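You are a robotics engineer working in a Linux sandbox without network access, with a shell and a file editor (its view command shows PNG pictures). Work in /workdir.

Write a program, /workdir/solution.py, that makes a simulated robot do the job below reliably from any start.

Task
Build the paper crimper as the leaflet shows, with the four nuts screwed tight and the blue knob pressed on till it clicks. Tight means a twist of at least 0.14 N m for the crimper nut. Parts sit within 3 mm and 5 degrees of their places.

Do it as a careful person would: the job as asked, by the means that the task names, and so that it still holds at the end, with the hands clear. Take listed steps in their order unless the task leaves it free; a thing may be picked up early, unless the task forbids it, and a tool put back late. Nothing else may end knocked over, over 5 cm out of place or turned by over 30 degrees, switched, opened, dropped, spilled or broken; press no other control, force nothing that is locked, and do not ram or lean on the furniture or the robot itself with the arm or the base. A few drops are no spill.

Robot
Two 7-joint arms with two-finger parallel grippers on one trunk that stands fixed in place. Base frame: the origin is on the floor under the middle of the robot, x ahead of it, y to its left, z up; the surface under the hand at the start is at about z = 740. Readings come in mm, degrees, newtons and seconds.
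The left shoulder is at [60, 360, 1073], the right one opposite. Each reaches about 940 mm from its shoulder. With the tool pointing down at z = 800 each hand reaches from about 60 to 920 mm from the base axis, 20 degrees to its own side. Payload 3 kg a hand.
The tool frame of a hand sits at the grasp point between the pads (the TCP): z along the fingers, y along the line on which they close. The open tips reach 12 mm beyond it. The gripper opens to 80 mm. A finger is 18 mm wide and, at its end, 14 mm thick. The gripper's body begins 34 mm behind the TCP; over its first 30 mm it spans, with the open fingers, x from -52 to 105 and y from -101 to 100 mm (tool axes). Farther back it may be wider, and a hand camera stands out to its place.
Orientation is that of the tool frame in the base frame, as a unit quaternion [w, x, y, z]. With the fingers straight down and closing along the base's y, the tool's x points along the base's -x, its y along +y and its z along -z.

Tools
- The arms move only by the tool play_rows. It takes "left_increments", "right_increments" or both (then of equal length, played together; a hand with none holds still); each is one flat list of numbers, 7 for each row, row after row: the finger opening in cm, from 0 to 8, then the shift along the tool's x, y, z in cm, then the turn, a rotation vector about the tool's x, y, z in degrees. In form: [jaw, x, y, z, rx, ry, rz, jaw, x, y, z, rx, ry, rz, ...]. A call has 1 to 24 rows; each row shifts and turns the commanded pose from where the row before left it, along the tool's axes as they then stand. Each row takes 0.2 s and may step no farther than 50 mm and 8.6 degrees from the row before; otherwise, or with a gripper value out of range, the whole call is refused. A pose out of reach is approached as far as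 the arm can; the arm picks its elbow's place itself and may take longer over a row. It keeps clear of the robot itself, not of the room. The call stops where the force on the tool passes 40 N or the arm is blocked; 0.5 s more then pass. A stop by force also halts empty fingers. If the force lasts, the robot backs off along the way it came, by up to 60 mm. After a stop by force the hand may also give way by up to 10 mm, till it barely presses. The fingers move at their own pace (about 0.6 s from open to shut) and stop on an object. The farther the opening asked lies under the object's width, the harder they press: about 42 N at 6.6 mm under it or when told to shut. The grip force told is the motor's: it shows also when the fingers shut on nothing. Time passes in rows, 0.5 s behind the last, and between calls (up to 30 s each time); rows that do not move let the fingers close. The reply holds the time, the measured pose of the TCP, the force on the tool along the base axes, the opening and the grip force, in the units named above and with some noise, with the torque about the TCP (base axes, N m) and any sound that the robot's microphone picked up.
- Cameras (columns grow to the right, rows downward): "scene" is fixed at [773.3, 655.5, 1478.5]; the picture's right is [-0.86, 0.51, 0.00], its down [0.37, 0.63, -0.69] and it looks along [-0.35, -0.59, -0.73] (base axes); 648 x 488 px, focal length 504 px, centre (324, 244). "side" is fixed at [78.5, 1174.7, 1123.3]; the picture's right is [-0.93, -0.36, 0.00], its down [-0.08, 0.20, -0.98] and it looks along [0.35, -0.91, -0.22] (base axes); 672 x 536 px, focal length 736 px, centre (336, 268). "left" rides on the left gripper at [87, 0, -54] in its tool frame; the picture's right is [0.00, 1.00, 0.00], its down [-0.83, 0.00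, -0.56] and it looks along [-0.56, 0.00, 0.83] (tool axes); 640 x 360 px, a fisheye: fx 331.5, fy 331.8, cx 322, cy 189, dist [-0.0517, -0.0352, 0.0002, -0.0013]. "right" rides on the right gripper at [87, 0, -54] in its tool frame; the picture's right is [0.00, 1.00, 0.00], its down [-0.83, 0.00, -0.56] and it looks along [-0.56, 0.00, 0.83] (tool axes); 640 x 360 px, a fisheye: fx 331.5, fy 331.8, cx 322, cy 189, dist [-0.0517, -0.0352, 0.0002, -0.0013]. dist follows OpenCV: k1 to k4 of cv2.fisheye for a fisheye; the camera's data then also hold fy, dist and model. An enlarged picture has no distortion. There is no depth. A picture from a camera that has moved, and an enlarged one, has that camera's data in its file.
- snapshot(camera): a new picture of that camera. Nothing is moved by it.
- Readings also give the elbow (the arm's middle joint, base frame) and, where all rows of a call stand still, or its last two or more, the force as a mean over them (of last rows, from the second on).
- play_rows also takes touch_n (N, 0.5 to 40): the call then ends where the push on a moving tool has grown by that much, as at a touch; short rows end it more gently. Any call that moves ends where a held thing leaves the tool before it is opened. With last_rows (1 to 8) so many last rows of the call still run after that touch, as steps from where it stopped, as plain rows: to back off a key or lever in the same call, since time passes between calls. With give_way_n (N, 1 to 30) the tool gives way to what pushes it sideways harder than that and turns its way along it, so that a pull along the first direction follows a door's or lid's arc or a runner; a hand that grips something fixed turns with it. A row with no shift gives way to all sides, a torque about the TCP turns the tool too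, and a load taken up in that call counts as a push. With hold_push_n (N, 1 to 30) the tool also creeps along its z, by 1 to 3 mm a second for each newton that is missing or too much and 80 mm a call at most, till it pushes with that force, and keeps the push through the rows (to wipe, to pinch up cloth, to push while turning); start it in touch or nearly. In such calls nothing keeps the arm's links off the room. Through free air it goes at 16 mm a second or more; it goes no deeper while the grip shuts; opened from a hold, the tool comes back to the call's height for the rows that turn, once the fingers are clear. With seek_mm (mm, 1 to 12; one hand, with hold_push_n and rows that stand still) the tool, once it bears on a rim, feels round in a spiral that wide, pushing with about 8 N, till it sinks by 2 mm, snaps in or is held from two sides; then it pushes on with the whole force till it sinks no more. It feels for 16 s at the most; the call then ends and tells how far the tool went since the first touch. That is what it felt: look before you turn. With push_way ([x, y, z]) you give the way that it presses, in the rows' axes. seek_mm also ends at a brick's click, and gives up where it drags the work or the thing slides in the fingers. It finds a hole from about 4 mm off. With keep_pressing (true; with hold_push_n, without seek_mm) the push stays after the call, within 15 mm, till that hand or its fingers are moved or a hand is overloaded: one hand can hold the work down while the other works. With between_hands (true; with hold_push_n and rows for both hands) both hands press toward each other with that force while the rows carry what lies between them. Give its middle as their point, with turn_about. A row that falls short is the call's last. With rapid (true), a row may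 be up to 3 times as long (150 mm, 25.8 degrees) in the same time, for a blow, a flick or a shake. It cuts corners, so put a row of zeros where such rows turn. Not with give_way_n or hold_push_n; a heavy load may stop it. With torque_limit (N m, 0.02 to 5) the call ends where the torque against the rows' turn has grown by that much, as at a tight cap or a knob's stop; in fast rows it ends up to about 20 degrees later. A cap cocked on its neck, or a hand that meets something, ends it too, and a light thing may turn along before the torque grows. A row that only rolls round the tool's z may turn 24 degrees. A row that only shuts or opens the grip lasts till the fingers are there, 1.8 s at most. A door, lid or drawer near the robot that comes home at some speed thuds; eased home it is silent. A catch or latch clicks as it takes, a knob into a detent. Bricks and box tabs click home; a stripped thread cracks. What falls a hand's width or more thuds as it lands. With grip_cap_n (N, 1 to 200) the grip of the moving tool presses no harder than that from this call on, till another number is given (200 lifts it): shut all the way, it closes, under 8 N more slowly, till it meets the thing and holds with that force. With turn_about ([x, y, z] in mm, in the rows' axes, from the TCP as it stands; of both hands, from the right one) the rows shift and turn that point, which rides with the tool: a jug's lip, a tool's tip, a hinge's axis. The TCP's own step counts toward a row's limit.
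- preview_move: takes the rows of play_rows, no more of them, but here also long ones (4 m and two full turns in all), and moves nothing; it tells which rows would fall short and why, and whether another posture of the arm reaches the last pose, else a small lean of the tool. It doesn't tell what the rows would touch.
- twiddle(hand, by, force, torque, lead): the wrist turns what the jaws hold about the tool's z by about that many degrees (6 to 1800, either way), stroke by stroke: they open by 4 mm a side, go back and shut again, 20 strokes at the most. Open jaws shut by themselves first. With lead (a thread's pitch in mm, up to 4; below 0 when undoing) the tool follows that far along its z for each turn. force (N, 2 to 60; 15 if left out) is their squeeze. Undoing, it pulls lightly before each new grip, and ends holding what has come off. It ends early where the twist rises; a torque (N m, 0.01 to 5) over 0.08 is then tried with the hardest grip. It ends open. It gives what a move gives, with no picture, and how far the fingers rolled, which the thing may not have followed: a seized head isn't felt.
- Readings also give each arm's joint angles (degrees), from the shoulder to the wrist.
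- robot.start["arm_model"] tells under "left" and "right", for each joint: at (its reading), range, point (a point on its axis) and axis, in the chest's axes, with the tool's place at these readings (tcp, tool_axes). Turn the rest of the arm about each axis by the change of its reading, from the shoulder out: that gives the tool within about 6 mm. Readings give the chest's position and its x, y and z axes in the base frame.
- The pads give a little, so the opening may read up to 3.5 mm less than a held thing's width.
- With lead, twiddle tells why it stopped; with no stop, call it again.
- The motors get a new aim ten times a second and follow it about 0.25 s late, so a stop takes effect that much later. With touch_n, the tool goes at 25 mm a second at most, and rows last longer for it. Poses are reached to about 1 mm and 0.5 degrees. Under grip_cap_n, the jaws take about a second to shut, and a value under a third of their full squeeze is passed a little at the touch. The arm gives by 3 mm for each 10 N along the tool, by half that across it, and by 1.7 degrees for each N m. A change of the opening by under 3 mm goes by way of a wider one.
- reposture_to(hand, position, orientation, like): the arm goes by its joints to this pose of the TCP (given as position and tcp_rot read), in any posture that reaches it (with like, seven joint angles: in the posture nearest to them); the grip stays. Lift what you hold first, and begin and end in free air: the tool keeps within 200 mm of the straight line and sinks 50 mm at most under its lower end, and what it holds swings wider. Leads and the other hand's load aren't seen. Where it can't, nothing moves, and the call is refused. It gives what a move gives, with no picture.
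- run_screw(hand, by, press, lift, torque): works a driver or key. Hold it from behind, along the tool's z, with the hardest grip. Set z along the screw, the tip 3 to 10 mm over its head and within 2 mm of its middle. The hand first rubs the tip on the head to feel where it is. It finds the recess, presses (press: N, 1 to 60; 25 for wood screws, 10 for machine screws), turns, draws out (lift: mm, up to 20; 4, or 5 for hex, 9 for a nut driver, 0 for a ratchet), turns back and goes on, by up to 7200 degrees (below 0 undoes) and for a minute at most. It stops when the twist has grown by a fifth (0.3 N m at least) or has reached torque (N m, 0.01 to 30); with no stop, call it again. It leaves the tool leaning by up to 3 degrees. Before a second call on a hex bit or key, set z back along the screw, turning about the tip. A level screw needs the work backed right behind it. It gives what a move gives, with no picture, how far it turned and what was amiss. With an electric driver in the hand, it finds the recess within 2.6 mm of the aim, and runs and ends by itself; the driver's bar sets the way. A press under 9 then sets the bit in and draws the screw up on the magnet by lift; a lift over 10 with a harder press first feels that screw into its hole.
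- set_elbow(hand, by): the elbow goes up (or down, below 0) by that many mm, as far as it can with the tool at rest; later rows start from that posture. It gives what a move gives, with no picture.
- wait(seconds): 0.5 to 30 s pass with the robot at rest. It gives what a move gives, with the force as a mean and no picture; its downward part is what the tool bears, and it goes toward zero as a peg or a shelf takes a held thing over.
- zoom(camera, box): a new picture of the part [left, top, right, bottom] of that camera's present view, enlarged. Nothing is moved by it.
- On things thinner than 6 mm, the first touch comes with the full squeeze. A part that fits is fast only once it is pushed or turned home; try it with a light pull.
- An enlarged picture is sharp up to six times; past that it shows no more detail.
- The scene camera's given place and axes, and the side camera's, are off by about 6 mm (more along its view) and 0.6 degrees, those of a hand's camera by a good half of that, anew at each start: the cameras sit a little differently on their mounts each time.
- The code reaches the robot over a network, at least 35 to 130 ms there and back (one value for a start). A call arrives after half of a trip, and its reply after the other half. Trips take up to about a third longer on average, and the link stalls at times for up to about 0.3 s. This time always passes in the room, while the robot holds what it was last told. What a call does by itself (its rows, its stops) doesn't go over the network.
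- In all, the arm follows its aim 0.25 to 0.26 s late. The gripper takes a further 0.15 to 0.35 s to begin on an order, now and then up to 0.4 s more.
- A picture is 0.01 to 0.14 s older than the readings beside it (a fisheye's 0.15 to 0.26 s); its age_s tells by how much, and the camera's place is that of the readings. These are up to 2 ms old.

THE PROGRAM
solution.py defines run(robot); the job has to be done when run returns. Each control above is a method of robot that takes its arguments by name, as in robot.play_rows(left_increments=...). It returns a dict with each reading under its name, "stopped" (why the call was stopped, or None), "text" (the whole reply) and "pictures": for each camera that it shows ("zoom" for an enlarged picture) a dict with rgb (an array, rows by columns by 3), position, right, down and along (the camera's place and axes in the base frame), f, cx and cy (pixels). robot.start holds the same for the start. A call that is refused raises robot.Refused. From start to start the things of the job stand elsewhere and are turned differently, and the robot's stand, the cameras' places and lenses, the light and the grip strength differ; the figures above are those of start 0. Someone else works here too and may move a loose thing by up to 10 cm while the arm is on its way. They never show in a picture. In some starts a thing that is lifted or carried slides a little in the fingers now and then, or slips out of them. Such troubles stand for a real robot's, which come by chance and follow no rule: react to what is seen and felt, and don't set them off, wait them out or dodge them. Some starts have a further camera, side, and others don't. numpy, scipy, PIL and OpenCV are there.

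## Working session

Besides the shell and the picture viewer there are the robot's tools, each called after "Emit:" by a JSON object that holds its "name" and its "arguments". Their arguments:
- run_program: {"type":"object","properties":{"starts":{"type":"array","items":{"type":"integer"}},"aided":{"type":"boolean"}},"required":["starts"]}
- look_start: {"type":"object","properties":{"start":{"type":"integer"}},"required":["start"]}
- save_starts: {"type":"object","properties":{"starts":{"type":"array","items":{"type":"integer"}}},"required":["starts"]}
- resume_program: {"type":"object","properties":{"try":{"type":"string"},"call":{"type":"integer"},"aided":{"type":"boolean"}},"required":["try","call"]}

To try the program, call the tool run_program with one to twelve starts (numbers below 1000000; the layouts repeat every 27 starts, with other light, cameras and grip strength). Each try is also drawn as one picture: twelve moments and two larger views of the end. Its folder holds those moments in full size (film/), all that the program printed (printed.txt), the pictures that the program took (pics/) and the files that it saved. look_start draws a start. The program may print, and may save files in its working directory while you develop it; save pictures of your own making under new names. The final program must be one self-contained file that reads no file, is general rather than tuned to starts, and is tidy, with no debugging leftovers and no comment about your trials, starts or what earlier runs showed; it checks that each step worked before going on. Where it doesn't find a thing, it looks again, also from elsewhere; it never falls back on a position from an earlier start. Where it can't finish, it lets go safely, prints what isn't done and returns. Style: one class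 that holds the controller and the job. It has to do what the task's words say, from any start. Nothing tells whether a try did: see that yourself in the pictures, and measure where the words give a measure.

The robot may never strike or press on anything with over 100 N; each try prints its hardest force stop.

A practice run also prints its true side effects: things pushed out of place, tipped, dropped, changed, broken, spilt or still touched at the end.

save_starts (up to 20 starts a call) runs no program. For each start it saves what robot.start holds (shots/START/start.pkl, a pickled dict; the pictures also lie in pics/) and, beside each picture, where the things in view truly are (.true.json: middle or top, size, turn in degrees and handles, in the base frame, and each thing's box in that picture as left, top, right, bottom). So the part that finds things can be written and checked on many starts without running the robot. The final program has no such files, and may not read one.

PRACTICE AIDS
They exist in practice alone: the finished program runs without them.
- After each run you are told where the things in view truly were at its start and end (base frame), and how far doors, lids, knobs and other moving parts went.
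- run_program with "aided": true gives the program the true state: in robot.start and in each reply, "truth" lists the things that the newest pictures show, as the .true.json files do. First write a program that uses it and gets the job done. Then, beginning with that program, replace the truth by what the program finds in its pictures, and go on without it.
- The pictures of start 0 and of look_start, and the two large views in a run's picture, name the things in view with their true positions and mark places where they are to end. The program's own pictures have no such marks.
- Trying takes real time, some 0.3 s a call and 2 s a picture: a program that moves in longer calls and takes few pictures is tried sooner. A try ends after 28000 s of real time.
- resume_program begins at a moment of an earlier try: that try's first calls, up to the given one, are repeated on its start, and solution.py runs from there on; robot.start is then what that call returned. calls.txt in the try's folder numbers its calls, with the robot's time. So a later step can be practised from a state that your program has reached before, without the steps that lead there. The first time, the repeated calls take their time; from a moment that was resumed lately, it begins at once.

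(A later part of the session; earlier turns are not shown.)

Emit:
{"name": "run_program", "arguments": {"starts": [0,1,2,3,6,8,9,17,19,22,23,11], "aided": true}}

```text
start 0: the program ran to its end; ended at 1320 s after 1189 calls; force stops 1, the hardest at 40 N; side effects: none; picture: runs/027_start0/film.png
truly, at the start (base frame, mm): lower bearing middle [434.0, 193.0, 761.0], turned 70.0 degrees; lower bearing middle [582.0, 190.0, 761.0], turned 96.0 degrees; drive roller middle [438.0, -328.0, 768.0], turned -177.0 degrees; middle bearing middle [436.0, -31.0, 762.0], turned -120.0 degrees; middle bearing middle [365.0, 261.0, 753.0], turned 177.0 degrees; top roller middle [508.0, -315.0, 768.0], turned -179.0 degrees; bearing cap middle [427.0, 81.0, 757.0], turned 93.0 degrees; bearing cap middle [727.0, 335.0, 748.0], turned 130.0 degrees; crimper nut middle [658.0, 211.0, 756.0], turned -2.0 degrees; crimper nut middle [427.0, 311.0, 750.0], turned 7.0 degrees; crimper nut middle [549.0, 46.0, 756.0], turned -175.0 degrees; crimper nut middle [410.0, -94.0, 756.0], turned 179.0 degrees; winding knob middle [637.0, -202.0, 764.0], turned -59.0 degrees; crimper base middle [548.0, -80.0, 798.0], turned -90.0 degrees; paper crimper board middle [548.0, -80.0, 755.0], turned -90.0 degrees; paper crimper leaflet middle [810.0, -68.0, 873.0], turned -90.0 degrees
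truly, at the end (base frame, mm): lower bearing middle [552.0, -114.0, 775.0], turned -90.0 degrees; lower bearing middle [552.0, 10.0, 775.0], turned 91.0 degrees; drive roller middle [563.0, -78.0, 792.0], turned 65.0 degrees; middle bearing middle [627.0, -156.0, 762.0], turned 82.0 degrees; middle bearing middle [551.0, 9.0, 800.0], turned 90.0 degrees; top roller middle [542.0, -53.0, 818.0], turned 171.0 degrees; bearing cap middle [475.0, -41.0, 757.0], turned -175.0 degrees; bearing cap middle [551.0, 10.0, 826.0], turned 88.0 degrees; crimper nut middle [661.0, 231.0, 756.0], turned -2.0 degrees; crimper nut middle [427.0, 316.0, 750.0], turned 0.0 degrees; crimper nut middle [552.0, 65.0, 756.0], turned -175.0 degrees; crimper nut middle [413.0, -76.0, 756.0], turned 179.0 degrees; winding knob middle [547.0, -181.0, 764.0], turned -121.0 degrees
Stopped: the knob is not seen in its place. Not done: knob
setbacks 7 left over {'knob': []}

start 1: the program ran to its end; ended at 658 s after 641 calls; force stops 0; side effects: none; picture: runs/027_start1/film.png
truly, at the start (base frame, mm): lower bearing middle [703.0, 328.0, 761.0], turned 113.0 degrees; lower bearing middle [434.0, -52.0, 761.0], turned -84.0 degrees; drive roller middle [438.0, -228.0, 768.0], turned -177.0 degrees; middle bearing middle [670.0, 196.0, 762.0], turned -16.0 degrees; middle bearing middle [448.0, 87.0, 762.0], turned 105.0 degrees; top roller middle [508.0, -215.0, 768.0], turned -179.0 degrees; bearing cap middle [416.0, 211.0, 757.0], turned -61.0 degrees; bearing cap middle [644.0, 467.0, 748.0], turned 97.0 degrees; crimper nut middle [417.0, 440.0, 747.0], turned 99.0 degrees; crimper nut middle [508.0, 341.0, 756.0], turned -135.0 degrees; crimper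 nut middle [420.0, 319.0, 756.0], turned 174.0 degrees; crimper nut middle [532.0, 419.0, 747.0], turned 79.0 degrees; winding knob middle [638.0, -61.0, 764.0], turned -49.0 degrees; paper crimper leaflet middle [814.0, 32.0, 873.0], turned -90.0 degrees; crimper base middle [548.0, 20.0, 798.0], turned -90.0 degrees; paper crimper board middle [548.0, 20.0, 755.0], turned -90.0 degrees
truly, at the end (base frame, mm): lower bearing middle [548.0, 83.0, 775.0], turned 90.0 degrees; lower bearing middle [549.0, -42.0, 775.0], turned -90.0 degrees; drive roller middle [549.0, 8.0, 787.0], turned -168.0 degrees; middle bearing middle [549.0, 82.0, 800.0], turned -90.0 degrees; middle bearing middle [549.0, -41.0, 800.0], turned 91.0 degrees; top roller middle [548.0, 20.0, 814.0], turned -179.0 degrees; bearing cap middle [549.0, 82.0, 822.0], turned 90.0 degrees; bearing cap middle [548.0, -31.0, 834.0], turned 32.0 degrees; crimper nut middle [417.0, 440.0, 747.0], turned 99.0 degrees; crimper nut middle [508.0, 341.0, 756.0], turned -135.0 degrees; crimper nut middle [420.0, 319.0, 756.0], turned 174.0 degrees; crimper nut middle [532.0, 419.0, 747.0], turned 79.0 degrees; winding knob middle [549.0, -81.0, 787.0], turned -180.0 degrees
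The paper crimper is built.
setbacks 1 left over {'knob': []}

start 2: the program ran to its end; ended at 715 s after 664 calls; force stops 0; side effects: none; picture: runs/027_start2/film.png
truly, at the start (base frame, mm): lower bearing middle [586.0, 166.0, 761.0], turned -118.0 degrees; lower bearing middle [440.0, 434.0, 752.0], turned 101.0 degrees; drive roller middle [388.0, -278.0, 768.0], turned -177.0 degrees; middle bearing middle [538.0, 439.0, 753.0], turned -118.0 degrees; middle bearing middle [607.0, 373.0, 753.0], turned -83.0 degrees; top roller middle [458.0, -265.0, 768.0], turned -179.0 degrees; bearing cap middle [370.0, 218.0, 757.0], turned 139.0 degrees; bearing cap middle [450.0, 177.0, 757.0], turned 167.0 degrees; crimper nut middle [500.0, 80.0, 756.0], turned -100.0 degrees; crimper nut middle [736.0, 233.0, 747.0], turned 1.0 degrees; crimper nut middle [628.0, -17.0, 756.0], turned 95.0 degrees; crimper nut middle [343.0, 27.0, 756.0], turned -137.0 degrees; winding knob middle [415.0, -72.0, 764.0], turned 85.0 degrees; crimper base middle [498.0, -30.0, 798.0], turned -90.0 degrees; paper crimper leaflet middle [758.0, -30.0, 873.0], turned -90.0 degrees; paper crimper board middle [498.0, -30.0, 755.0], turned -90.0 degrees
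truly, at the end (base frame, mm): lower bearing middle [499.0, 33.0, 775.0], turned -90.0 degrees; lower bearing middle [499.0, -92.0, 775.0], turned -90.0 degrees; drive roller middle [499.0, -42.0, 787.0], turned -2.0 degrees; middle bearing middle [499.0, -91.0, 800.0], turned 90.0 degrees; middle bearing middle [499.0, 32.0, 800.0], turned -90.0 degrees; top roller middle [498.0, -29.0, 814.0], turned -180.0 degrees; bearing cap middle [499.0, -92.0, 822.0], turned 90.0 degrees; bearing cap middle [498.0, 32.0, 822.0], turned -90.0 degrees; crimper nut middle [500.0, 80.0, 756.0], turned -100.0 degrees; crimper nut middle [736.0, 233.0, 747.0], turned 1.0 degrees; crimper nut middle [628.0, -17.0, 756.0], turned 95.0 degrees; crimper nut middle [343.0, 27.0, 756.0], turned -137.0 degrees; winding knob middle [498.0, -131.0, 787.0], turned 0.0 degrees
The paper crimper is built.
setbacks 1 left over {'knob': []}

start 3: the program ran to its end; ended at 613 s after 570 calls; force stops 0; side effects: none; picture: runs/027_start3/film.png
truly, at the start (base frame, mm): lower bearing middle [358.0, 398.0, 752.0], turned -32.0 degrees; lower bearing middle [563.0, 60.0, 761.0], turned 142.0 degrees; drive roller middle [338.0, -278.0, 768.0], turned -177.0 degrees; middle bearing middle [256.0, 158.0, 748.0], turned 33.0 degrees; middle bearing middle [499.0, 343.0, 761.0], turned 178.0 degrees; top roller middle [408.0, -265.0, 768.0], turned -179.0 degrees; bearing cap middle [444.0, 413.0, 748.0], turned -21.0 degrees; bearing cap middle [456.0, 206.0, 757.0], turned -127.0 degrees; crimper nut middle [602.0, 336.0, 756.0], turned 74.0 degrees; crimper nut middle [326.0, 46.0, 756.0], turned 79.0 degrees; crimper nut middle [569.0, 210.0, 756.0], turned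 135.0 degrees; crimper nut middle [341.0, 113.0, 756.0], turned -24.0 degrees; winding knob middle [568.0, -108.0, 764.0], turned -116.0 degrees; crimper base middle [448.0, -30.0, 798.0], turned -90.0 degrees; paper crimper board middle [448.0, -30.0, 755.0], turned -90.0 degrees; paper crimper leaflet middle [716.0, -33.0, 873.0], turned -89.0 degrees
truly, at the end (base frame, mm): lower bearing middle [447.0, -92.0, 775.0], turned 90.0 degrees; lower bearing middle [448.0, 33.0, 775.0], turned 90.0 degrees; drive roller middle [448.0, -41.0, 787.0], turned -4.0 degrees; middle bearing middle [447.0, -91.0, 800.0], turned 90.0 degrees; middle bearing middle [447.0, 33.0, 800.0], turned -90.0 degrees; top roller middle [447.0, -29.0, 814.0], turned -178.0 degrees; bearing cap middle [447.0, -92.0, 822.0], turned -90.0 degrees; bearing cap middle [447.0, 32.0, 822.0], turned -90.0 degrees; crimper nut middle [602.0, 336.0, 756.0], turned 74.0 degrees; crimper nut middle [326.0, 46.0, 756.0], turned 79.0 degrees; crimper nut middle [569.0, 210.0, 756.0], turned 135.0 degrees; crimper nut middle [341.0, 113.0, 756.0], turned -24.0 degrees; winding knob middle [448.0, -130.0, 787.0], turned 180.0 degrees
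The paper crimper is built.
setbacks 0 left over {'knob': ['part4.5']}

start 6: the program ran to its end; ended at 814 s after 715 calls; force stops 0; side effects: none; picture: runs/027_start6/film.png
truly, at the start (base frame, mm): lower bearing middle [677.0, 200.0, 759.0], turned 49.0 degrees; lower bearing middle [734.0, 12.0, 761.0], turned 10.0 degrees; drive roller middle [488.0, -428.0, 768.0], turned -178.0 degrees; middle bearing middle [566.0, 171.0, 762.0], turned -41.0 degrees; middle bearing middle [501.0, -94.0, 762.0], turned 92.0 degrees; top roller middle [558.0, -415.0, 768.0], turned -179.0 degrees; bearing cap middle [705.0, -73.0, 757.0], turned -104.0 degrees; bearing cap middle [508.0, -10.0, 757.0], turned -90.0 degrees; crimper nut middle [507.0, 170.0, 756.0], turned 14.0 degrees; crimper nut middle [636.0, 84.0, 756.0], turned 116.0 degrees; crimper nut middle [414.0, -109.0, 747.0], turned 102.0 degrees; crimper nut middle [502.0, 234.0, 747.0], turned 51.0 degrees; winding knob middle [485.0, -250.0, 764.0], turned 100.0 degrees; crimper base middle [598.0, -180.0, 798.0], turned -90.0 degrees; paper crimper board middle [598.0, -180.0, 755.0], turned -90.0 degrees; paper crimper leaflet middle [866.0, -217.0, 873.0], turned -90.0 degrees
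truly, at the end (base frame, mm): lower bearing middle [601.0, -74.0, 775.0], turned -90.0 degrees; lower bearing middle [601.0, -200.0, 775.0], turned -90.0 degrees; drive roller middle [601.0, -150.0, 787.0], turned -168.0 degrees; middle bearing middle [601.0, -76.0, 800.0], turned 90.0 degrees; middle bearing middle [601.0, -200.0, 800.0], turned 90.0 degrees; top roller middle [601.0, -138.0, 814.0], turned 0.0 degrees; bearing cap middle [601.0, -76.0, 822.0], turned -90.0 degrees; bearing cap middle [601.0, -200.0, 822.0], turned -90.0 degrees; crimper nut middle [509.0, 202.0, 756.0], turned 14.0 degrees; crimper nut middle [638.0, 116.0, 756.0], turned 116.0 degrees; crimper nut middle [414.0, -109.0, 747.0], turned 102.0 degrees; crimper nut middle [502.0, 234.0, 747.0], turned 51.0 degrees; winding knob middle [600.0, -239.0, 787.0], turned 0.0 degrees
Stopped: the knob has not reached its place. Not done: knob
setbacks 7 left over {'knob': [], 'top roller': []}

start 8: the program ran to its end; ended at 694 s after 681 calls; force stops 0; side effects: none; picture: runs/027_start8/film.png
truly, at the start (base frame, mm): lower bearing middle [539.0, 336.0, 761.0], turned -105.0 degrees; lower bearing middle [515.0, 39.0, 761.0], turned -58.0 degrees; drive roller middle [538.0, -278.0, 768.0], turned -177.0 degrees; middle bearing middle [638.0, 321.0, 762.0], turned 158.0 degrees; middle bearing middle [767.0, 387.0, 753.0], turned 45.0 degrees; top roller middle [608.0, -265.0, 768.0], turned -179.0 degrees; bearing cap middle [515.0, 215.0, 757.0], turned 71.0 degrees; bearing cap middle [785.0, 91.0, 757.0], turned -179.0 degrees; crimper nut middle [516.0, 425.0, 747.0], turned 172.0 degrees; crimper nut middle [556.0, 112.0, 756.0], turned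 168.0 degrees; crimper nut middle [654.0, 127.0, 756.0], turned -60.0 degrees; crimper nut middle [801.0, 255.0, 756.0], turned -171.0 degrees; winding knob middle [686.0, -288.0, 764.0], turned 140.0 degrees; crimper base middle [648.0, -30.0, 798.0], turned -90.0 degrees; paper crimper board middle [648.0, -30.0, 755.0], turned -90.0 degrees; paper crimper leaflet middle [908.0, -30.0, 873.0], turned -90.0 degrees
truly, at the end (base frame, mm): lower bearing middle [648.0, 33.0, 775.0], turned -90.0 degrees; lower bearing middle [648.0, -92.0, 775.0], turned -90.0 degrees; drive roller middle [648.0, -41.0, 787.0], turned -147.0 degrees; middle bearing middle [648.0, -92.0, 800.0], turned -90.0 degrees; middle bearing middle [648.0, 33.0, 800.0], turned 90.0 degrees; top roller middle [648.0, -30.0, 814.0], turned -166.0 degrees; bearing cap middle [648.0, -91.0, 822.0], turned 90.0 degrees; bearing cap middle [648.0, 32.0, 822.0], turned 90.0 degrees; crimper nut middle [516.0, 425.0, 747.0], turned 172.0 degrees; crimper nut middle [556.0, 112.0, 756.0], turned 168.0 degrees; crimper nut middle [654.0, 128.0, 756.0], turned -60.0 degrees; crimper nut middle [801.0, 256.0, 756.0], turned -171.0 degrees; winding knob middle [648.0, -129.0, 787.0], turned 0.0 degrees
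The paper crimper is built.
setbacks 5 left over {'knob': [], 'middle bearing': []}

start 9: the program ran to its end; ended at 836 s after 743 calls; force stops 0; side effects: none; picture: runs/027_start9/film.png
truly, at the start (base frame, mm): lower bearing middle [465.0, 239.0, 752.0], turned 138.0 degrees; lower bearing middle [380.0, -107.0, 761.0], turned 179.0 degrees; drive roller middle [388.0, -428.0, 768.0], turned -177.0 degrees; middle bearing middle [384.0, -6.0, 762.0], turned -38.0 degrees; middle bearing middle [549.0, 99.0, 762.0], turned -78.0 degrees; top roller middle [458.0, -415.0, 768.0], turned -179.0 degrees; bearing cap middle [490.0, -2.0, 757.0], turned -103.0 degrees; bearing cap middle [394.0, 265.0, 748.0], turned 32.0 degrees; crimper nut middle [627.0, -141.0, 756.0], turned 150.0 degrees; crimper nut middle [326.0, 230.0, 747.0], turned -15.0 degrees; crimper nut middle [346.0, 141.0, 756.0], turned -88.0 degrees; crimper nut middle [393.0, 114.0, 756.0], turned -144.0 degrees; winding knob middle [511.0, -419.0, 764.0], turned -168.0 degrees; crimper base middle [498.0, -180.0, 798.0], turned -90.0 degrees; paper crimper board middle [498.0, -180.0, 755.0], turned -90.0 degrees; paper crimper leaflet middle [764.0, -210.0, 873.0], turned -92.0 degrees
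truly, at the end (base frame, mm): lower bearing middle [497.0, -118.0, 775.0], turned 90.0 degrees; lower bearing middle [498.0, -243.0, 775.0], turned -90.0 degrees; drive roller middle [498.0, -193.0, 787.0], turned -168.0 degrees; middle bearing middle [498.0, -242.0, 800.0], turned -90.0 degrees; middle bearing middle [498.0, -119.0, 800.0], turned -90.0 degrees; top roller middle [498.0, -180.0, 814.0], turned 180.0 degrees; bearing cap middle [498.0, -242.0, 822.0], turned 90.0 degrees; bearing cap middle [498.0, -119.0, 822.0], turned -90.0 degrees; crimper nut middle [627.0, -141.0, 756.0], turned 150.0 degrees; crimper nut middle [326.0, 230.0, 747.0], turned -15.0 degrees; crimper nut middle [346.0, 141.0, 756.0], turned -88.0 degrees; crimper nut middle [393.0, 114.0, 756.0], turned -144.0 degrees; winding knob middle [498.0, -281.0, 787.0], turned 180.0 degrees; crimper base middle [498.0, -180.0, 798.0], turned -90.0 degrees; paper crimper board middle [498.0, -180.0, 755.0], turned -90.0 degrees
The paper crimper is built.
setbacks 2 left over {'knob': [], 'bearing cap': []}

start 17: the program ran to its end; ended at 932 s after 789 calls; force stops 0; side effects: none; picture: runs/027_start17/film.png
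truly, at the start (base frame, mm): lower bearing middle [455.0, 67.0, 761.0], turned -57.0 degrees; lower bearing middle [716.0, 366.0, 757.0], turned -164.0 degrees; drive roller middle [488.0, -278.0, 768.0], turned -178.0 degrees; middle bearing middle [756.0, 285.0, 762.0], turned 3.0 degrees; middle bearing middle [449.0, 333.0, 762.0], turned 115.0 degrees; top roller middle [558.0, -265.0, 768.0], turned -179.0 degrees; bearing cap middle [446.0, 210.0, 757.0], turned 164.0 degrees; bearing cap middle [535.0, 148.0, 757.0], turned 98.0 degrees; crimper nut middle [565.0, 85.0, 756.0], turned 46.0 degrees; crimper nut middle [573.0, 260.0, 756.0], turned -177.0 degrees; crimper nut middle [717.0, 192.0, 756.0], turned 154.0 degrees; crimper nut middle [513.0, 33.0, 756.0], turned 6.0 degrees; winding knob middle [701.0, 1.0, 764.0], turned 48.0 degrees; crimper base middle [598.0, -30.0, 798.0], turned -90.0 degrees; paper crimper board middle [598.0, -30.0, 755.0], turned -90.0 degrees; paper crimper leaflet middle [858.0, -30.0, 873.0], turned -90.0 degrees
truly, at the end (base frame, mm): lower bearing middle [598.0, -92.0, 775.0], turned -90.0 degrees; lower bearing middle [598.0, 33.0, 775.0], turned -90.0 degrees; drive roller middle [598.0, -42.0, 787.0], turned -2.0 degrees; middle bearing middle [598.0, -92.0, 800.0], turned 90.0 degrees; middle bearing middle [598.0, 32.0, 800.0], turned 90.0 degrees; top roller middle [598.0, -29.0, 814.0], turned -105.0 degrees; bearing cap middle [598.0, -91.0, 822.0], turned 90.0 degrees; bearing cap middle [598.0, 32.0, 822.0], turned 90.0 degrees; crimper nut middle [565.0, 85.0, 756.0], turned 46.0 degrees; crimper nut middle [573.0, 260.0, 756.0], turned -177.0 degrees; crimper nut middle [667.0, 31.0, 756.0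], turned 145.0 degrees; crimper nut middle [623.0, 33.0, 838.0], turned -94.0 degrees; winding knob middle [598.0, -130.0, 787.0], turned 0.0 degrees
The paper crimper is built.
setbacks 3 left over {'nut': [], 'knob': []}

start 19: the program ran to its end; ended at 570 s after 540 calls; force stops 1, the hardest at 40 N; side effects: none; picture: runs/027_start19/film.png
truly, at the start (base frame, mm): lower bearing middle [675.0, -26.0, 761.0], turned -151.0 degrees; lower bearing middle [447.0, 210.0, 757.0], turned -130.0 degrees; drive roller middle [438.0, -428.0, 768.0], turned -177.0 degrees; middle bearing middle [720.0, 129.0, 760.0], turned 64.0 degrees; middle bearing middle [383.0, -98.0, 761.0], turned 140.0 degrees; top roller middle [508.0, -415.0, 768.0], turned -179.0 degrees; bearing cap middle [419.0, -186.0, 757.0], turned 164.0 degrees; bearing cap middle [585.0, 166.0, 757.0], turned 144.0 degrees; crimper nut middle [651.0, 114.0, 756.0], turned 85.0 degrees; crimper nut middle [584.0, -70.0, 756.0], turned -134.0 degrees; crimper nut middle [651.0, -146.0, 756.0], turned 60.0 degrees; crimper nut middle [475.0, -265.0, 756.0], turned 97.0 degrees; winding knob middle [657.0, -455.0, 764.0], turned 145.0 degrees; crimper base middle [548.0, -180.0, 798.0], turned -90.0 degrees; paper crimper board middle [548.0, -180.0, 755.0], turned -90.0 degrees; paper crimper leaflet middle [812.0, -181.0, 873.0], turned -91.0 degrees
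truly, at the end (base frame, mm): lower bearing middle [550.0, -232.0, 775.0], turned -90.0 degrees; lower bearing middle [550.0, -106.0, 775.0], turned -90.0 degrees; drive roller middle [550.0, -181.0, 787.0], turned -174.0 degrees; middle bearing middle [550.0, -107.0, 800.0], turned 90.0 degrees; middle bearing middle [550.0, -231.0, 800.0], turned 90.0 degrees; top roller middle [550.0, -169.0, 814.0], turned -157.0 degrees; bearing cap middle [549.0, -231.0, 822.0], turned 91.0 degrees; bearing cap middle [550.0, -108.0, 822.0], turned -90.0 degrees; crimper nut middle [652.0, 122.0, 756.0], turned 85.0 degrees; crimper nut middle [585.0, -62.0, 756.0], turned -134.0 degrees; crimper nut middle [652.0, -138.0, 756.0], turned 60.0 degrees; crimper nut middle [476.0, -257.0, 756.0], turned 97.0 degrees; winding knob middle [549.0, -270.0, 787.0], turned 0.0 degrees; crimper base middle [550.0, -169.0, 798.0], turned -90.0 degrees; paper crimper board middle [549.0, -172.0, 755.0], turned -90.0 degrees
The paper crimper is built.
setbacks 0 left over {'knob': ['force8']}

start 22: the program ran to its end; ended at 647 s after 636 calls; force stops 1, the hardest at 46 N; side effects: none; picture: runs/027_start22/film.png
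truly, at the start (base frame, mm): lower bearing middle [410.0, 61.0, 761.0], turned -34.0 degrees; lower bearing middle [499.0, 246.0, 760.0], turned -2.0 degrees; drive roller middle [388.0, -378.0, 768.0], turned -177.0 degrees; middle bearing middle [390.0, -99.0, 762.0], turned -154.0 degrees; middle bearing middle [591.0, 293.0, 753.0], turned 31.0 degrees; top roller middle [458.0, -365.0, 768.0], turned -179.0 degrees; bearing cap middle [652.0, 116.0, 757.0], turned -66.0 degrees; bearing cap middle [584.0, 16.0, 757.0], turned -111.0 degrees; crimper nut middle [456.0, 278.0, 747.0], turned 78.0 degrees; crimper nut middle [357.0, -16.0, 756.0], turned 138.0 degrees; crimper nut middle [612.0, -83.0, 756.0], turned 120.0 degrees; crimper nut middle [340.0, 167.0, 756.0], turned 9.0 degrees; winding knob middle [608.0, -278.0, 764.0], turned -44.0 degrees; crimper base middle [498.0, -130.0, 798.0], turned -90.0 degrees; paper crimper board middle [498.0, -130.0, 755.0], turned -90.0 degrees; paper crimper leaflet middle [758.0, -130.0, 873.0], turned -90.0 degrees
truly, at the end (base frame, mm): lower bearing middle [498.0, -188.0, 775.0], turned -89.0 degrees; lower bearing middle [498.0, -64.0, 775.0], turned -90.0 degrees; drive roller middle [498.0, -138.0, 787.0], turned -167.0 degrees; middle bearing middle [498.0, -64.0, 800.0], turned -90.0 degrees; middle bearing middle [498.0, -187.0, 800.0], turned -90.0 degrees; top roller middle [498.0, -125.0, 814.0], turned -180.0 degrees; bearing cap middle [498.0, -64.0, 822.0], turned -90.0 degrees; bearing cap middle [398.0, -143.0, 757.0], turned 10.0 degrees; crimper nut middle [456.0, 278.0, 747.0], turned 78.0 degrees; crimper nut middle [357.0, -14.0, 756.0], turned 138.0 degrees; crimper nut middle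 [612.0, -81.0, 756.0], turned 120.0 degrees; crimper nut middle [340.0, 169.0, 756.0], turned 9.0 degrees; winding knob middle [498.0, -227.0, 787.0], turned -180.0 degrees; crimper base middle [498.0, -126.0, 798.0], turned -90.0 degrees; paper crimper board middle [498.0, -128.0, 755.0], turned -90.0 degrees
The paper crimper is built.
setbacks 1 left over {'knob': [], 'lower bearing': []}

start 23: the program ran to its end; ended at 973 s after 820 calls; force stops 0; side effects: none; picture: runs/027_start23/film.png
truly, at the start (base frame, mm): lower bearing middle [569.0, 13.0, 761.0], turned 115.0 degrees; lower bearing middle [506.0, -207.0, 761.0], turned 158.0 degrees; drive roller middle [488.0, -378.0, 768.0], turned -177.0 degrees; middle bearing middle [604.0, 312.0, 753.0], turned -33.0 degrees; middle bearing middle [491.0, -68.0, 762.0], turned -91.0 degrees; top roller middle [558.0, -365.0, 768.0], turned -179.0 degrees; bearing cap middle [695.0, -129.0, 757.0], turned 60.0 degrees; bearing cap middle [718.0, 212.0, 757.0], turned 167.0 degrees; crimper nut middle [643.0, 235.0, 756.0], turned -13.0 degrees; crimper nut middle [450.0, 140.0, 756.0], turned -178.0 degrees; crimper nut middle [604.0, 85.0, 756.0], turned 36.0 degrees; crimper nut middle [695.0, 300.0, 747.0], turned -19.0 degrees; winding knob middle [624.0, -282.0, 764.0], turned 133.0 degrees; crimper base middle [598.0, -130.0, 798.0], turned -90.0 degrees; paper crimper board middle [598.0, -130.0, 755.0], turned -90.0 degrees; paper crimper leaflet middle [861.0, -77.0, 873.0], turned -90.0 degrees
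truly, at the end (base frame, mm): lower bearing middle [600.0, -52.0, 775.0], turned 90.0 degrees; lower bearing middle [600.0, -177.0, 775.0], turned 90.0 degrees; drive roller middle [599.0, -126.0, 787.0], turned -5.0 degrees; middle bearing middle [600.0, -52.0, 800.0], turned 90.0 degrees; middle bearing middle [600.0, -176.0, 800.0], turned -90.0 degrees; top roller middle [600.0, -114.0, 814.0], turned 178.0 degrees; bearing cap middle [599.0, -176.0, 822.0], turned 90.0 degrees; bearing cap middle [600.0, -53.0, 822.0], turned -90.0 degrees; crimper nut middle [624.0, -53.0, 838.0], turned 22.0 degrees; crimper nut middle [451.0, 151.0, 756.0], turned -178.0 degrees; crimper nut middle [605.0, 96.0, 756.0], turned 35.0 degrees; crimper nut middle [695.0, 300.0, 747.0], turned -19.0 degrees; winding knob middle [599.0, -215.0, 787.0], turned 0.0 degrees
The paper crimper is built.
setbacks 3 left over {'nut': [], 'knob': []}

start 11: the program ran to its end; ended at 1381 s after 1284 calls; force stops 0; side effects: none; picture: runs/027_start11/film.png
truly, at the start (base frame, mm): lower bearing middle [277.0, 40.0, 758.0], turned 31.0 degrees; lower bearing middle [370.0, 217.0, 761.0], turned -83.0 degrees; drive roller middle [338.0, -328.0, 768.0], turned -177.0 degrees; middle bearing middle [261.0, -111.0, 753.0], turned 172.0 degrees; middle bearing middle [357.0, -1.0, 762.0], turned 176.0 degrees; top roller middle [408.0, -315.0, 768.0], turned -179.0 degrees; bearing cap middle [305.0, 321.0, 748.0], turned 119.0 degrees; bearing cap middle [429.0, 329.0, 748.0], turned -132.0 degrees; crimper nut middle [579.0, 165.0, 756.0], turned 133.0 degrees; crimper nut middle [480.0, 201.0, 756.0], turned -69.0 degrees; crimper nut middle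 [531.0, -32.0, 756.0], turned 115.0 degrees; crimper nut middle [506.0, 388.0, 747.0], turned -164.0 degrees; winding knob middle [353.0, -202.0, 764.0], turned -162.0 degrees; paper crimper leaflet middle [708.0, -80.0, 873.0], turned -90.0 degrees; crimper base middle [448.0, -80.0, 798.0], turned -90.0 degrees; paper crimper board middle [448.0, -80.0, 755.0], turned -90.0 degrees
truly, at the end (base frame, mm): lower bearing middle [450.0, 2.0, 775.0], turned -90.0 degrees; lower bearing middle [450.0, -122.0, 775.0], turned 90.0 degrees; drive roller middle [483.0, -69.0, 781.0], turned 141.0 degrees; middle bearing middle [389.0, -218.0, 757.0], turned -115.0 degrees; middle bearing middle [449.0, 0.0, 800.0], turned 90.0 degrees; top roller middle [357.0, -37.0, 769.0], turned -66.0 degrees; bearing cap middle [449.0, 0.0, 822.0], turned 90.0 degrees; bearing cap middle [257.0, -96.0, 748.0], turned 23.0 degrees; crimper nut middle [580.0, 177.0, 756.0], turned 133.0 degrees; crimper nut middle [481.0, 213.0, 756.0], turned -69.0 degrees; crimper nut middle [535.0, -16.0, 759.0], turned 121.0 degrees; crimper nut middle [506.0, 388.0, 747.0], turned -164.0 degrees; winding knob middle [449.0, -184.0, 764.0], turned -48.0 degrees
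Stopped: a finger met something beside the knob. Not done: knob
setbacks 10 left over {'knob': [], 'drive roller': []}
```

```bash
cd /workdir; ls; wc -l src/*.py; cat mk.sh; cat lg.sh; cat fk.sh
```

```text
armsim.py
base_stats.pkl
cal0.py
calls.py
cover.py
data.py
dev.py
dev_collect.py
diag.py
ev4.txt
exp1.py
exp2.py
fake.py
fk.sh
fuzz.py
fuzz2.py
grid.py
kin0.py
lg.sh
lib0.py
lib1.py
log.txt
mk.sh
mont.py
pics
plans.py
rp.py
runs
shots
show_truth.py
solution.py
src
src_015
src_016
src_018
src_019
src_020
src_021
src_022
src_025
src_026
start0
stress.py
stress2.py
stress3.py
sub.py
t1.py
t2.py
t3.py
t4.py
t5.py
t6.py
t_154.py
t_base.py
t_bias.py
t_big.py
t_bs.py
t_c.py
t_cal.py
t_cal2.py
t_cal3.py
t_col.py
t_dbg.py
t_drag.py
t_ev.py
t_ev2.py
t_ev3.py
t_ev4.py
t_find.py
t_fit.py
t_gear.py
t_held.py
t_ik.py
t_kin.py
t_km.py
t_knob.py
t_leaf.py
t_leaf2.py
t_list.py
t_map.py
t_nm.py
t_note.py
t_nut.py
t_nut2.py
t_nut3.py
t_one.py
t_par.py
t_par2.py
t_peg.py
t_push.py
t_res.py
t_rim.py
t_roll.py
t_seen.py
t_sheet.py
t_spot.py
t_stand.py
t_surv.py
t_tw.py
t_wall.py
t_wedge.py
tab.py
truths.py
v
vis0.py
   84 src/10_head.py
  232 src/20_geom.py
   45 src/30_view.py
  201 src/35_fit.py
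  134 src/40_map.py
   59 src/45_grasp.py
  186 src/50_motion.py
  225 src/60_looking.py
  335 src/70_handling.py
   89 src/80_job.py
 1590 total
#!/bin/bash
# mk.sh            -> clean solution.py ; mk.sh dev "OPTS" -> with harness
cd /workdir
cat src/[1-8]*.py > solution.py
if [ "$1" = dev ]; then echo -e "\nKEEP=True; PROBE=False; SKIP_TIGHTEN=0; MAX_SETBACKS=8; MAX_T=1e9; $2" >> solution.py; cat dev.py >> solution.py; fi
python -c "import ast;ast.parse(open('solution.py').read())"; wc -l solution.py
#!/bin/bash
# lg.sh run start [from to]
awk -v a=${3:-0} -v b=${4:-99999} '{n=substr($0,2,4)+0; if(n>=a&&n<=b)print}' /workdir/runs/$1_start$2/log.txt | grep -v -e "text [a-z_]* stops so far" -e "joints allow" -e "feel True" | sed 's/the force on the tool changed by as much as was asked.* at \[/touch at [/; s/  */ /g' | cut -c1-200
export OPENBLAS_NUM_THREADS=1; cd /workdir
(python fake.py 0 1 2 3 4 5 6 7 8 9 10 11 12 13 2>&1 | grep -v "^The paper" > /tmp/fa.txt &  python fake.py 14 15 16 17 18 19 20 21 22 23 24 25 26 2>&1 | grep -v "^The paper" > /tmp/fb.txt; wait); cat /tmp/fa.txt /tmp/fb.txt
```

```bash
cd /workdir; cat src/70_handling.py
```

```text
    # ------------------------------------------------------------ planning

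    def tries_of(self, hand, tool):
        """How often a hand has tried in vain to fetch a part with about this grasp."""
        return sum(one.hand == hand and apart(one.tool, tool) < 15 and norm(rotation_vector(inv(one.tool) @ tool)) < 25
                   for one in self.tries)

    def holds(self, kind, frame, rough=False):
        """The ways to pick a part up that clear all fixed things and all that a finger has met, each with a cost."""
        fixed, loose = self.fixed_things(LEAFLET_DOUBT * rough), self.loose_things(but=moved(frame, part_boxes(kind)))
        top, found = 2 * frame[2, 3] - lowest_point(kind, frame), []
        for grasp, width, cost in rough_grasps(kind, frame) if rough else grasps(kind):
            lean = lean_of(-(frame @ grasp)[:3, 2])
            if lean > 55 or abs((frame @ grasp)[2, 1]) > 0.35:
                continue
            shape = hand_boxes(width + FINGER_ROOM)
            for lift in (0, 2.5, 5, 8):
                tool = shift(z=lift) @ frame @ grasp
                if (tool[2, 3] < top + 8 and clearance(column(tool, shape), fixed) > 1.5
                        and clearance(moved(tool, shape), self.snags) > -6):
                    cost += (lean / 45) ** 2 + lift / 10 + max(0, 3 - clearance(moved(tool, shape), loose)) / 15
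                    found += [SimpleNamespace(kind=kind, hand=hand, tool=tool, part=inv(tool) @ frame, width=width,
                                              cost=cost + strain(hand, tool) + self.tries_of(hand, tool) / 3,
                                              rough=rough, reached=None, seat=None) for hand in HANDS]
                    break
        return found

    def release_height(self, hold, seat, frame, neighbours):
        """How near to its seat the hand can bring a part before the hand touches anything."""
        shape, things = hand_boxes(hold.width + FINGER_ROOM), self.fixed_things() + neighbours
        for height in np.arange(np.ceil(seat.engaged), -1, -1):
            if clearance(moved(self.base @ shift(*-seat.way * height) @ frame @ inv(hold.part), shape), things) < 2:
                return height + 1
        return 0

    def has_room(self, hold, goal, frame):
        """Whether a hand can bring a part into a goal and let go of it there."""
        if goal.seat:
            return self.release_height(hold, goal.seat, inv(self.base) @ frame, goal.neighbours) <= goal.seat.slide
        hand = list(column(shift(z=3) @ frame @ inv(hold.part), hand_boxes(hold.width + FINGER_ROOM)))
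        part = list(moved(frame, part_boxes(hold.kind)))
        return (clearance(hand, self.fixed_things()) > 2 and clearance(part, self.crimper()) > 15
                and clearance(hand + part, goal.neighbours) > 0)

    def options(self, holds, goals):
        """Yields holds, goals and poses of the part in them that leave the hand room, the easiest first."""
        if not holds or not goals:
            return
        targets = [(goal, goal.frame @ likeness) for goal in goals for likeness in likenesses(holds[0].kind)]
        frames, prices = np.array([frame for _, frame in targets]), np.array([goal.cost for goal, _ in targets])
        costs = []
        for hold in holds:
            tools = frames @ inv(hold.part)
            leans, strains = lean_of(-tools[:, :3, 2]), strain(hold.hand, tools)
            usable = (leans < 80) & (strains < 1) & (tools[:, 2, 0] > -0.6) & (abs(tools[:, 2, 1]) < 0.35)
            if goals[0].seat and hold.kind == KNOB:
                usable &= (tools[:, 2, 0] > 0.3) & (hold.hand == "right")
            elif goals[0].seat:
                usable &= tools[:, 2, 0] > -0.3
            costs.append(np.where(usable, hold.cost + prices + 1.2 * (leans / 45) ** 2 + strains, np.inf))
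        costs = np.array(costs)
        for i, j in zip(*np.unravel_index(np.argsort(costs, axis=None)[:3000], costs.shape)):
            if costs[i, j] < np.inf and holds[i].reached is not False and self.has_room(holds[i], *targets[j]):
                yield holds[i], *targets[j]

    def choose(self, options):
        """The first of these options that the arm can reach, or None."""
        for hold, goal, frame in islice(options, 100):
            hold.reached = hold.reached or self.reaches(hold.hand, hold.tool)
            tool = frame @ inv(hold.part)
            if hold.reached and self.reaches(hold.hand, tool):
                return hold, goal, frame
        return None

    def free_spots(self, kind, attitude, neighbours):
        """Goals on the emptiest spots of the board for a part that is turned like this from upright."""
        def cost_of(spot):
            room = min(apart(spot, thing) - thing[3, :2].max() / 2 for thing in neighbours + self.crimper())
            efforts = [strain(hand, tool_pose(spot[:3, 3], azimuth(hand, spot[:3, 3]))) for hand in HANDS]
            return max(0, 110 - room) / 40 + max(efforts)

        def lying(spot, frame):
            return shift(z=spot[2, 3] - lowest_point(kind, frame)) @ frame

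        spots, goals = [self.board @ shift(x, y) for x in (-115, -65, -15, 35) for y in range(-120, 321, 40)], []
        for spot, angle in product(sorted(spots, key=cost_of)[:8], range(0, 360, 30)):
            cost, rest = cost_of(spot), lying(spot, spot @ turn(z=angle) @ attitude)
            goals += [SimpleNamespace(frame=lying(spot, rest @ turn(x=tilt)), rest=rest, seat=None,
                                      cost=cost + abs(tilt) / 30, neighbours=neighbours) for tilt in (0, 15, -15)]
        return goals

    def choose_spot(self, holds, neighbours, seats=()):
        """A plan to put a part down on a free spot, if possible so that it can go on into a seat from there."""
        def leads_on(goal):
            key = tuple(np.round(goal.rest[:3, 0 if kind in BEARINGS else 2:]).ravel())
            if key not in verdicts:
                verdicts[key] = any(self.options(self.holds(kind, goal.rest), seats))
            return verdicts[key]

        if not holds:
            return None
        kind, verdicts = holds[0].kind, {}
        rolls = () if holds[0].rough else (90,) if kind in ROLLERS else (0, 90, 180)
        attitudes = [turn(x=roll) for roll in rolls] + [pose((holds[0].tool @ holds[0].part)[:3, :3])]
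        for picky, attitude in product((True, False) if seats else (False,), attitudes):
            options = self.options(holds, self.free_spots(kind, attitude, neighbours))
            plan = self.choose(option for option in options if not picky or leads_on(option[1]))
            if plan:
                return plan
        return None

    def drags(self, kind, frame):
        """The ways to set shut fingertips on a part and pull it into the open, the easiest first."""
        top = frame[:3, 3] + (frame[2, 3] - lowest_point(kind, frame)) * Z
        things, near, found = self.fixed_things(), self.crimper() + list(moved(self.leaflet, LEAFLET_BODY)), []
        for way, lean, twist in product(range(0, 360, 30), (20, 28, 36, 45, 55), range(0, 360, 30)):
            tool, pull = turn(z=way) @ turn(y=lean) @ turn(z=twist) @ DOWN, turn(z=way)[:3, 0] * DRAG
            tips = corners(moved(tool, finger_boxes(0))).reshape(-1, 3)
            tool = shift(*top + pull / 10 - tips[tips[:, 2] < tips[:, 2].min() + 3].mean(0)) @ tool
            room = clearance(moved(shift(*pull) @ frame, part_boxes(kind)), near)
            if room > 10 and all(clearance(column(shift(*pull * part) @ tool, hand_boxes(0)), things) > 1.5
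                                 for part in (0, 0.5, 1)):
                cost = lean / 150 - min(room, 60) / 60
                found += [SimpleNamespace(cost=cost + strain(hand, tool) + self.tries_of(hand, tool) / 3, hand=hand,
                                          tool=tool, pull=pull) for hand in HANDS]
        return sorted(found, key=lambda drag: drag.cost)

    # ------------------------------------------------------------ handling

    def grips_well(self):
        return -4.5 < self.gap(self.held.hand) - self.held.width < 2.5

    def check_grip(self):
        if not self.grips_well():
            raise RuntimeError(f"the {self.held.kind} is not held as it should be")

    def pick(self, hold):
        """Sees that a part is still there, feels the way down round it, grips it and lifts it."""
        hand, kind = hold.hand, hold.kind
        near = shift(*16 * upward(hold.tool))
        hover = shift(z=40) @ near @ hold.tool
        roomy = clearance(column(hover, finger_boxes(80)), self.fixed_things()) > 8
        self.set_fingers(hand, 80 if roomy else hold.width + FINGER_ROOM)
        self.travel(hand, hover)
        frame = hold.tool @ hold.part
        found = self.measure(hand, kind, frame, (1.5, 1.5, 0.7, 1, 1, 2))
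        if found.score < 0.3 or apart(found.frame, frame) > 5:
            self.note(self.view_of(hand, self.picture(hand)))
            raise RuntimeError(f"the {kind} is no longer where it was")
        frame[:3, 3] = found.frame[:3, 3]
        grasp = frame @ inv(hold.part)
        self.opening[hand] = min(80, hold.width + FINGER_ROOM)
        self.move(hand, shift(z=22) @ near @ grasp, rest=1)
        if self.feel(hand, near @ grasp):
            self.feel(hand, grasp)
        if self.tool(hand)[2, 3] > grasp[2, 3] + 4:
            self.snags += list(moved(self.shifted(hand, -5 * Z), finger_boxes(self.gap(hand))))
            self.move(hand, shift(z=40) @ near @ grasp)
            raise RuntimeError(f"a finger met something beside the {kind}")
        hold.part[:3, 3] = (inv(self.tool(hand)) @ frame)[:3, 3] * (1, 0, 1)
        self.set_fingers(hand, 0)
        self.held, self.snags, hold.origin = hold, [], frame
        self.move(hand, self.shifted(hand, 15 * Z), step=8)
        self.move(hand, self.shifted(hand, 45 * Z))
        if hold.rough:
            hold.width = max(self.gap(hand), 12)
        self.check_grip()
        self.sightings = self.sightings_beside(moved(frame, part_boxes(kind)))

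    def let_go(self):
        held, self.held = self.held, None
        self.set_fingers(held.hand, max(held.width, self.gap(held.hand)) + FINGER_ROOM)

    def drag(self, kind, frame):
        """Pulls a part that cannot be gripped out into the open; tells whether there was a way to."""
        drag = next((one for one in self.drags(kind, frame)[:30] if self.reaches(one.hand, one.tool)), None)
        if drag is None or len(self.tries) >= MOST_TRIES:
            return False
        hand, tool = drag.hand, drag.tool
        self.tries.append(drag)
        self.set_fingers(hand, 0)
        self.travel(hand, shift(z=25) @ tool)
        self.feel(hand, shift(z=-8) @ tool, 3)
        self.move(hand, self.shifted(hand, drag.pull), step=4, hold_push_n=3, push_way=(-tool[2, :3]).tolist())
        self.move(hand, self.shifted(hand, 40 * Z), step=20)
        self.expect(kind, shift(*drag.pull * 0.4) @ frame)
        return True

    def put_down(self, frame):
        """Lowers the held part toward a pose till it touches, and leaves it there."""
        hand, kind, goal = self.held.hand, self.held.kind, frame @ inv(self.held.part)
        self.travel(hand, shift(z=45) @ goal)
        self.feel(hand, shift(z=-8) @ goal, 3)
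        self.let_go()
        self.move(hand, self.shifted(hand, 60 * Z), step=20)
        self.expect(kind, frame)

    def insert(self, seat, frame):
        """Brings the held part into its seat, where it is to have this pose in the crimper's frame."""
        held, hand = self.held, self.held.hand

        def aim(height):
            return self.base @ shift(*-seat.way * height) @ frame @ inv(held.part)

        def height_now():
            return (frame - inv(self.base) @ self.tool(hand) @ held.part)[:3, 3] @ seat.way

        def advance(goal, force=TOUCH):
            return self.grips_well() and self.feel(hand, goal, force)

        self.travel(hand, self.lookout(aim(seat.engaged + 12)))
        held.seat = seat
        for attempt in range(3):
            self.measure_base(hand)
            self.measure_held()
            release = self.release_height(held, seat, frame, self.loose_things())
            if release > seat.slide + 3:
                raise RuntimeError(f"the {seat.kind} sits too badly in the fingers")
            way, depth = self.base[:3, :3] @ seat.way, release or -1.5
            if seat.kind == KNOB:
                self.back_up()
            if all(advance(aim(seat.engaged + gap)) for gap in (12, 8, 5, 2)):
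                advance(aim(depth))
            if height_now() > release + 3 and (attempt or height_now() < seat.engaged - 3):
                advance(self.shifted(hand, way * (height_now() - depth)), 2 * TOUCH)
            if attempt and height_now() > seat.engaged - 3 and self.grips_well():
                self.play(hand, [], rest=3, hold_push_n=8, seek_mm=3, push_way=(way @ self.tool(hand)[:3, :3]).tolist())
            seat.filled = height_now() < (seat.engaged / 2 if seat.kind == KNOB else max(release + 4, seat.slide))
            if seat.filled and seat.kind == KNOB and self.grips_well():
                self.press_till_click()
            # Fingers that have lost their part may have shut on the crimper. A look will tell where the part went.
            seat.filled |= not self.grips_well()
            if seat.filled:
                self.let_go()
            self.move(hand, self.shifted(hand, -way * max(0, seat.engaged + 12 - height_now())), step=15)
            if seat.kind == KNOB:
                self.move("left", self.shifted("left", 30 * way))
            self.move(hand, self.lookout(aim(seat.engaged + 12)))
            if seat.filled:
                return
            self.steady(hand)
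        raise RuntimeError(f"the {seat.kind} does not go into its place")

    def lookout(self, tool):
        """A tool pose raised well above the posts, from where the camera sees the base."""
        return raised(tool, self.base[2, 3] + POST_TOP + 35)

    def back_up(self):
        """Sets the left fingertips against the far bearings, so that the knob's push does not move the base."""
        def against(distance):
            return self.base @ tool_pose((0, POST_Y + distance, 46), 90, (-60, 0, 0))

        self.opening["left"], self.clicked = 24, False
        self.go("left", against(45))
        self.move("left", against(15), step=2, touch_n=3)

    def press_till_click(self):
        """Presses the knob on with the right hand, and then harder, unless the fingers have slipped."""
        gap = self.gap("right")
        for force in (15, 28):
            if not self.clicked and abs(self.gap("right") - gap) < 3:
                self.move("right", self.shifted("right", 15 * self.base[:3, 1]), step=1.5, touch_n=force)

    def push_knob_home(self, seat, height):
        """Presses a knob that sits this far short of its seat on with the shut fingertips."""
        def behind(distance):
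            face = seat.frame[:3, 3] - (HALF[KNOB][2] + height) * Y
            return self.base @ tool_pose(face - distance * Y, -90, (45, 0, 0))

        self.set_fingers("right", 0)
        self.travel("right", behind(30))
        self.back_up()
        self.feel("right", behind(10))
        self.press_till_click()
        self.move("right", behind(30), step=15)
        self.move("left", self.shifted("left", 30 * self.base[:3, 1]))
        self.move("right", self.lookout(behind(30)))

    def over(self, seat, height):
        """The tool pose that points down at a seated part from this far above its top."""
        top = -lowest_point(seat.kind, pose(seat.frame[:3, :3]))
        return tool_pose(apply(self.base, seat.frame[:3, 3] + (top + height) * Z))

    def hand_for(self, tool):
        return min(HANDS, key=lambda hand: strain(hand, tool) + apart(self.tool(hand), tool) / 2000)

    def settle(self, seat):
        """Sees that a part has reached its seat, and nudges it down with the fingertips where it hangs."""
        hand = min(HANDS, key=lambda one: apart(self.tool(one), self.base @ seat.frame))
        self.set_fingers(hand, 80)
        height = self.height_in(hand, seat)
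        if height < 3 and (self.clicked or seat.kind != KNOB):
            return
        if seat.kind == KNOB:
            self.push_knob_home(seat, height)
        else:
            hand = self.hand_for(self.over(seat, 0))
            self.opening[hand] = 0
            self.travel(hand, self.over(seat, POST_TOP + 35 - seat.frame[2, 3]))
            self.feel(hand, self.over(seat, 11), 2 * TOUCH)
            self.move(hand, self.over(seat, POST_TOP + 35 - seat.frame[2, 3]), step=15)
        raise RuntimeError(f"the {seat.kind} has not reached its place")

    def twist(self, hand):
        """Turns a nut on in small steps with the hardest grip; tells the greatest twist that it has borne."""
        opening, readings, borne = self.opening[hand], [], 0
        self.set_fingers(hand, 0)
        while borne < FULL_TWIST and len(readings) < 25:
            self.move(hand, self.tool(hand) @ turn(z=2), rest=1)
            readings.append(self.state[hand + "_wrist_torque"][2])
            borne = max(borne, sum(readings[-4:]) / 4, readings[-1] - 3 * TWIST_NOISE)
        self.set_fingers(hand, opening)
        self.move(hand, self.shifted(hand, 40 * Z), step=20)
        return borne

    def tighten(self, seat):
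        """Runs a nut down its thread, sees that it has reached the cap, and twists it tight."""
        seat.frame, snug = shift(*seat.entry[:2, 3], TIGHT_NUT_Z), False
        hand = self.hand_for(self.over(seat, 0))
        for _ in range(9):
            self.opening[hand] = ROUND_GRIP[NUT][2] + FINGER_ROOM
            self.travel(hand, self.over(seat, 40))
            height = max(0, self.height_in(hand, seat))
            self.go(hand, self.over(seat, 40))
            if not all(self.feel(hand, self.over(seat, height + gap)) for gap in (16, 8, 0)):
                continue
            if snug and height < 2:
                if self.twist(hand) > LEAST_TWIST:
                    return
                snug = False
            else:
                self.state = self.robot.twiddle(hand=hand, by=1800, force=15, torque=SNUG_TWIST, lead=1.0)
                snug = "rose to the torque" in self.state["text"]
        raise RuntimeError("a nut does not get tight")
```

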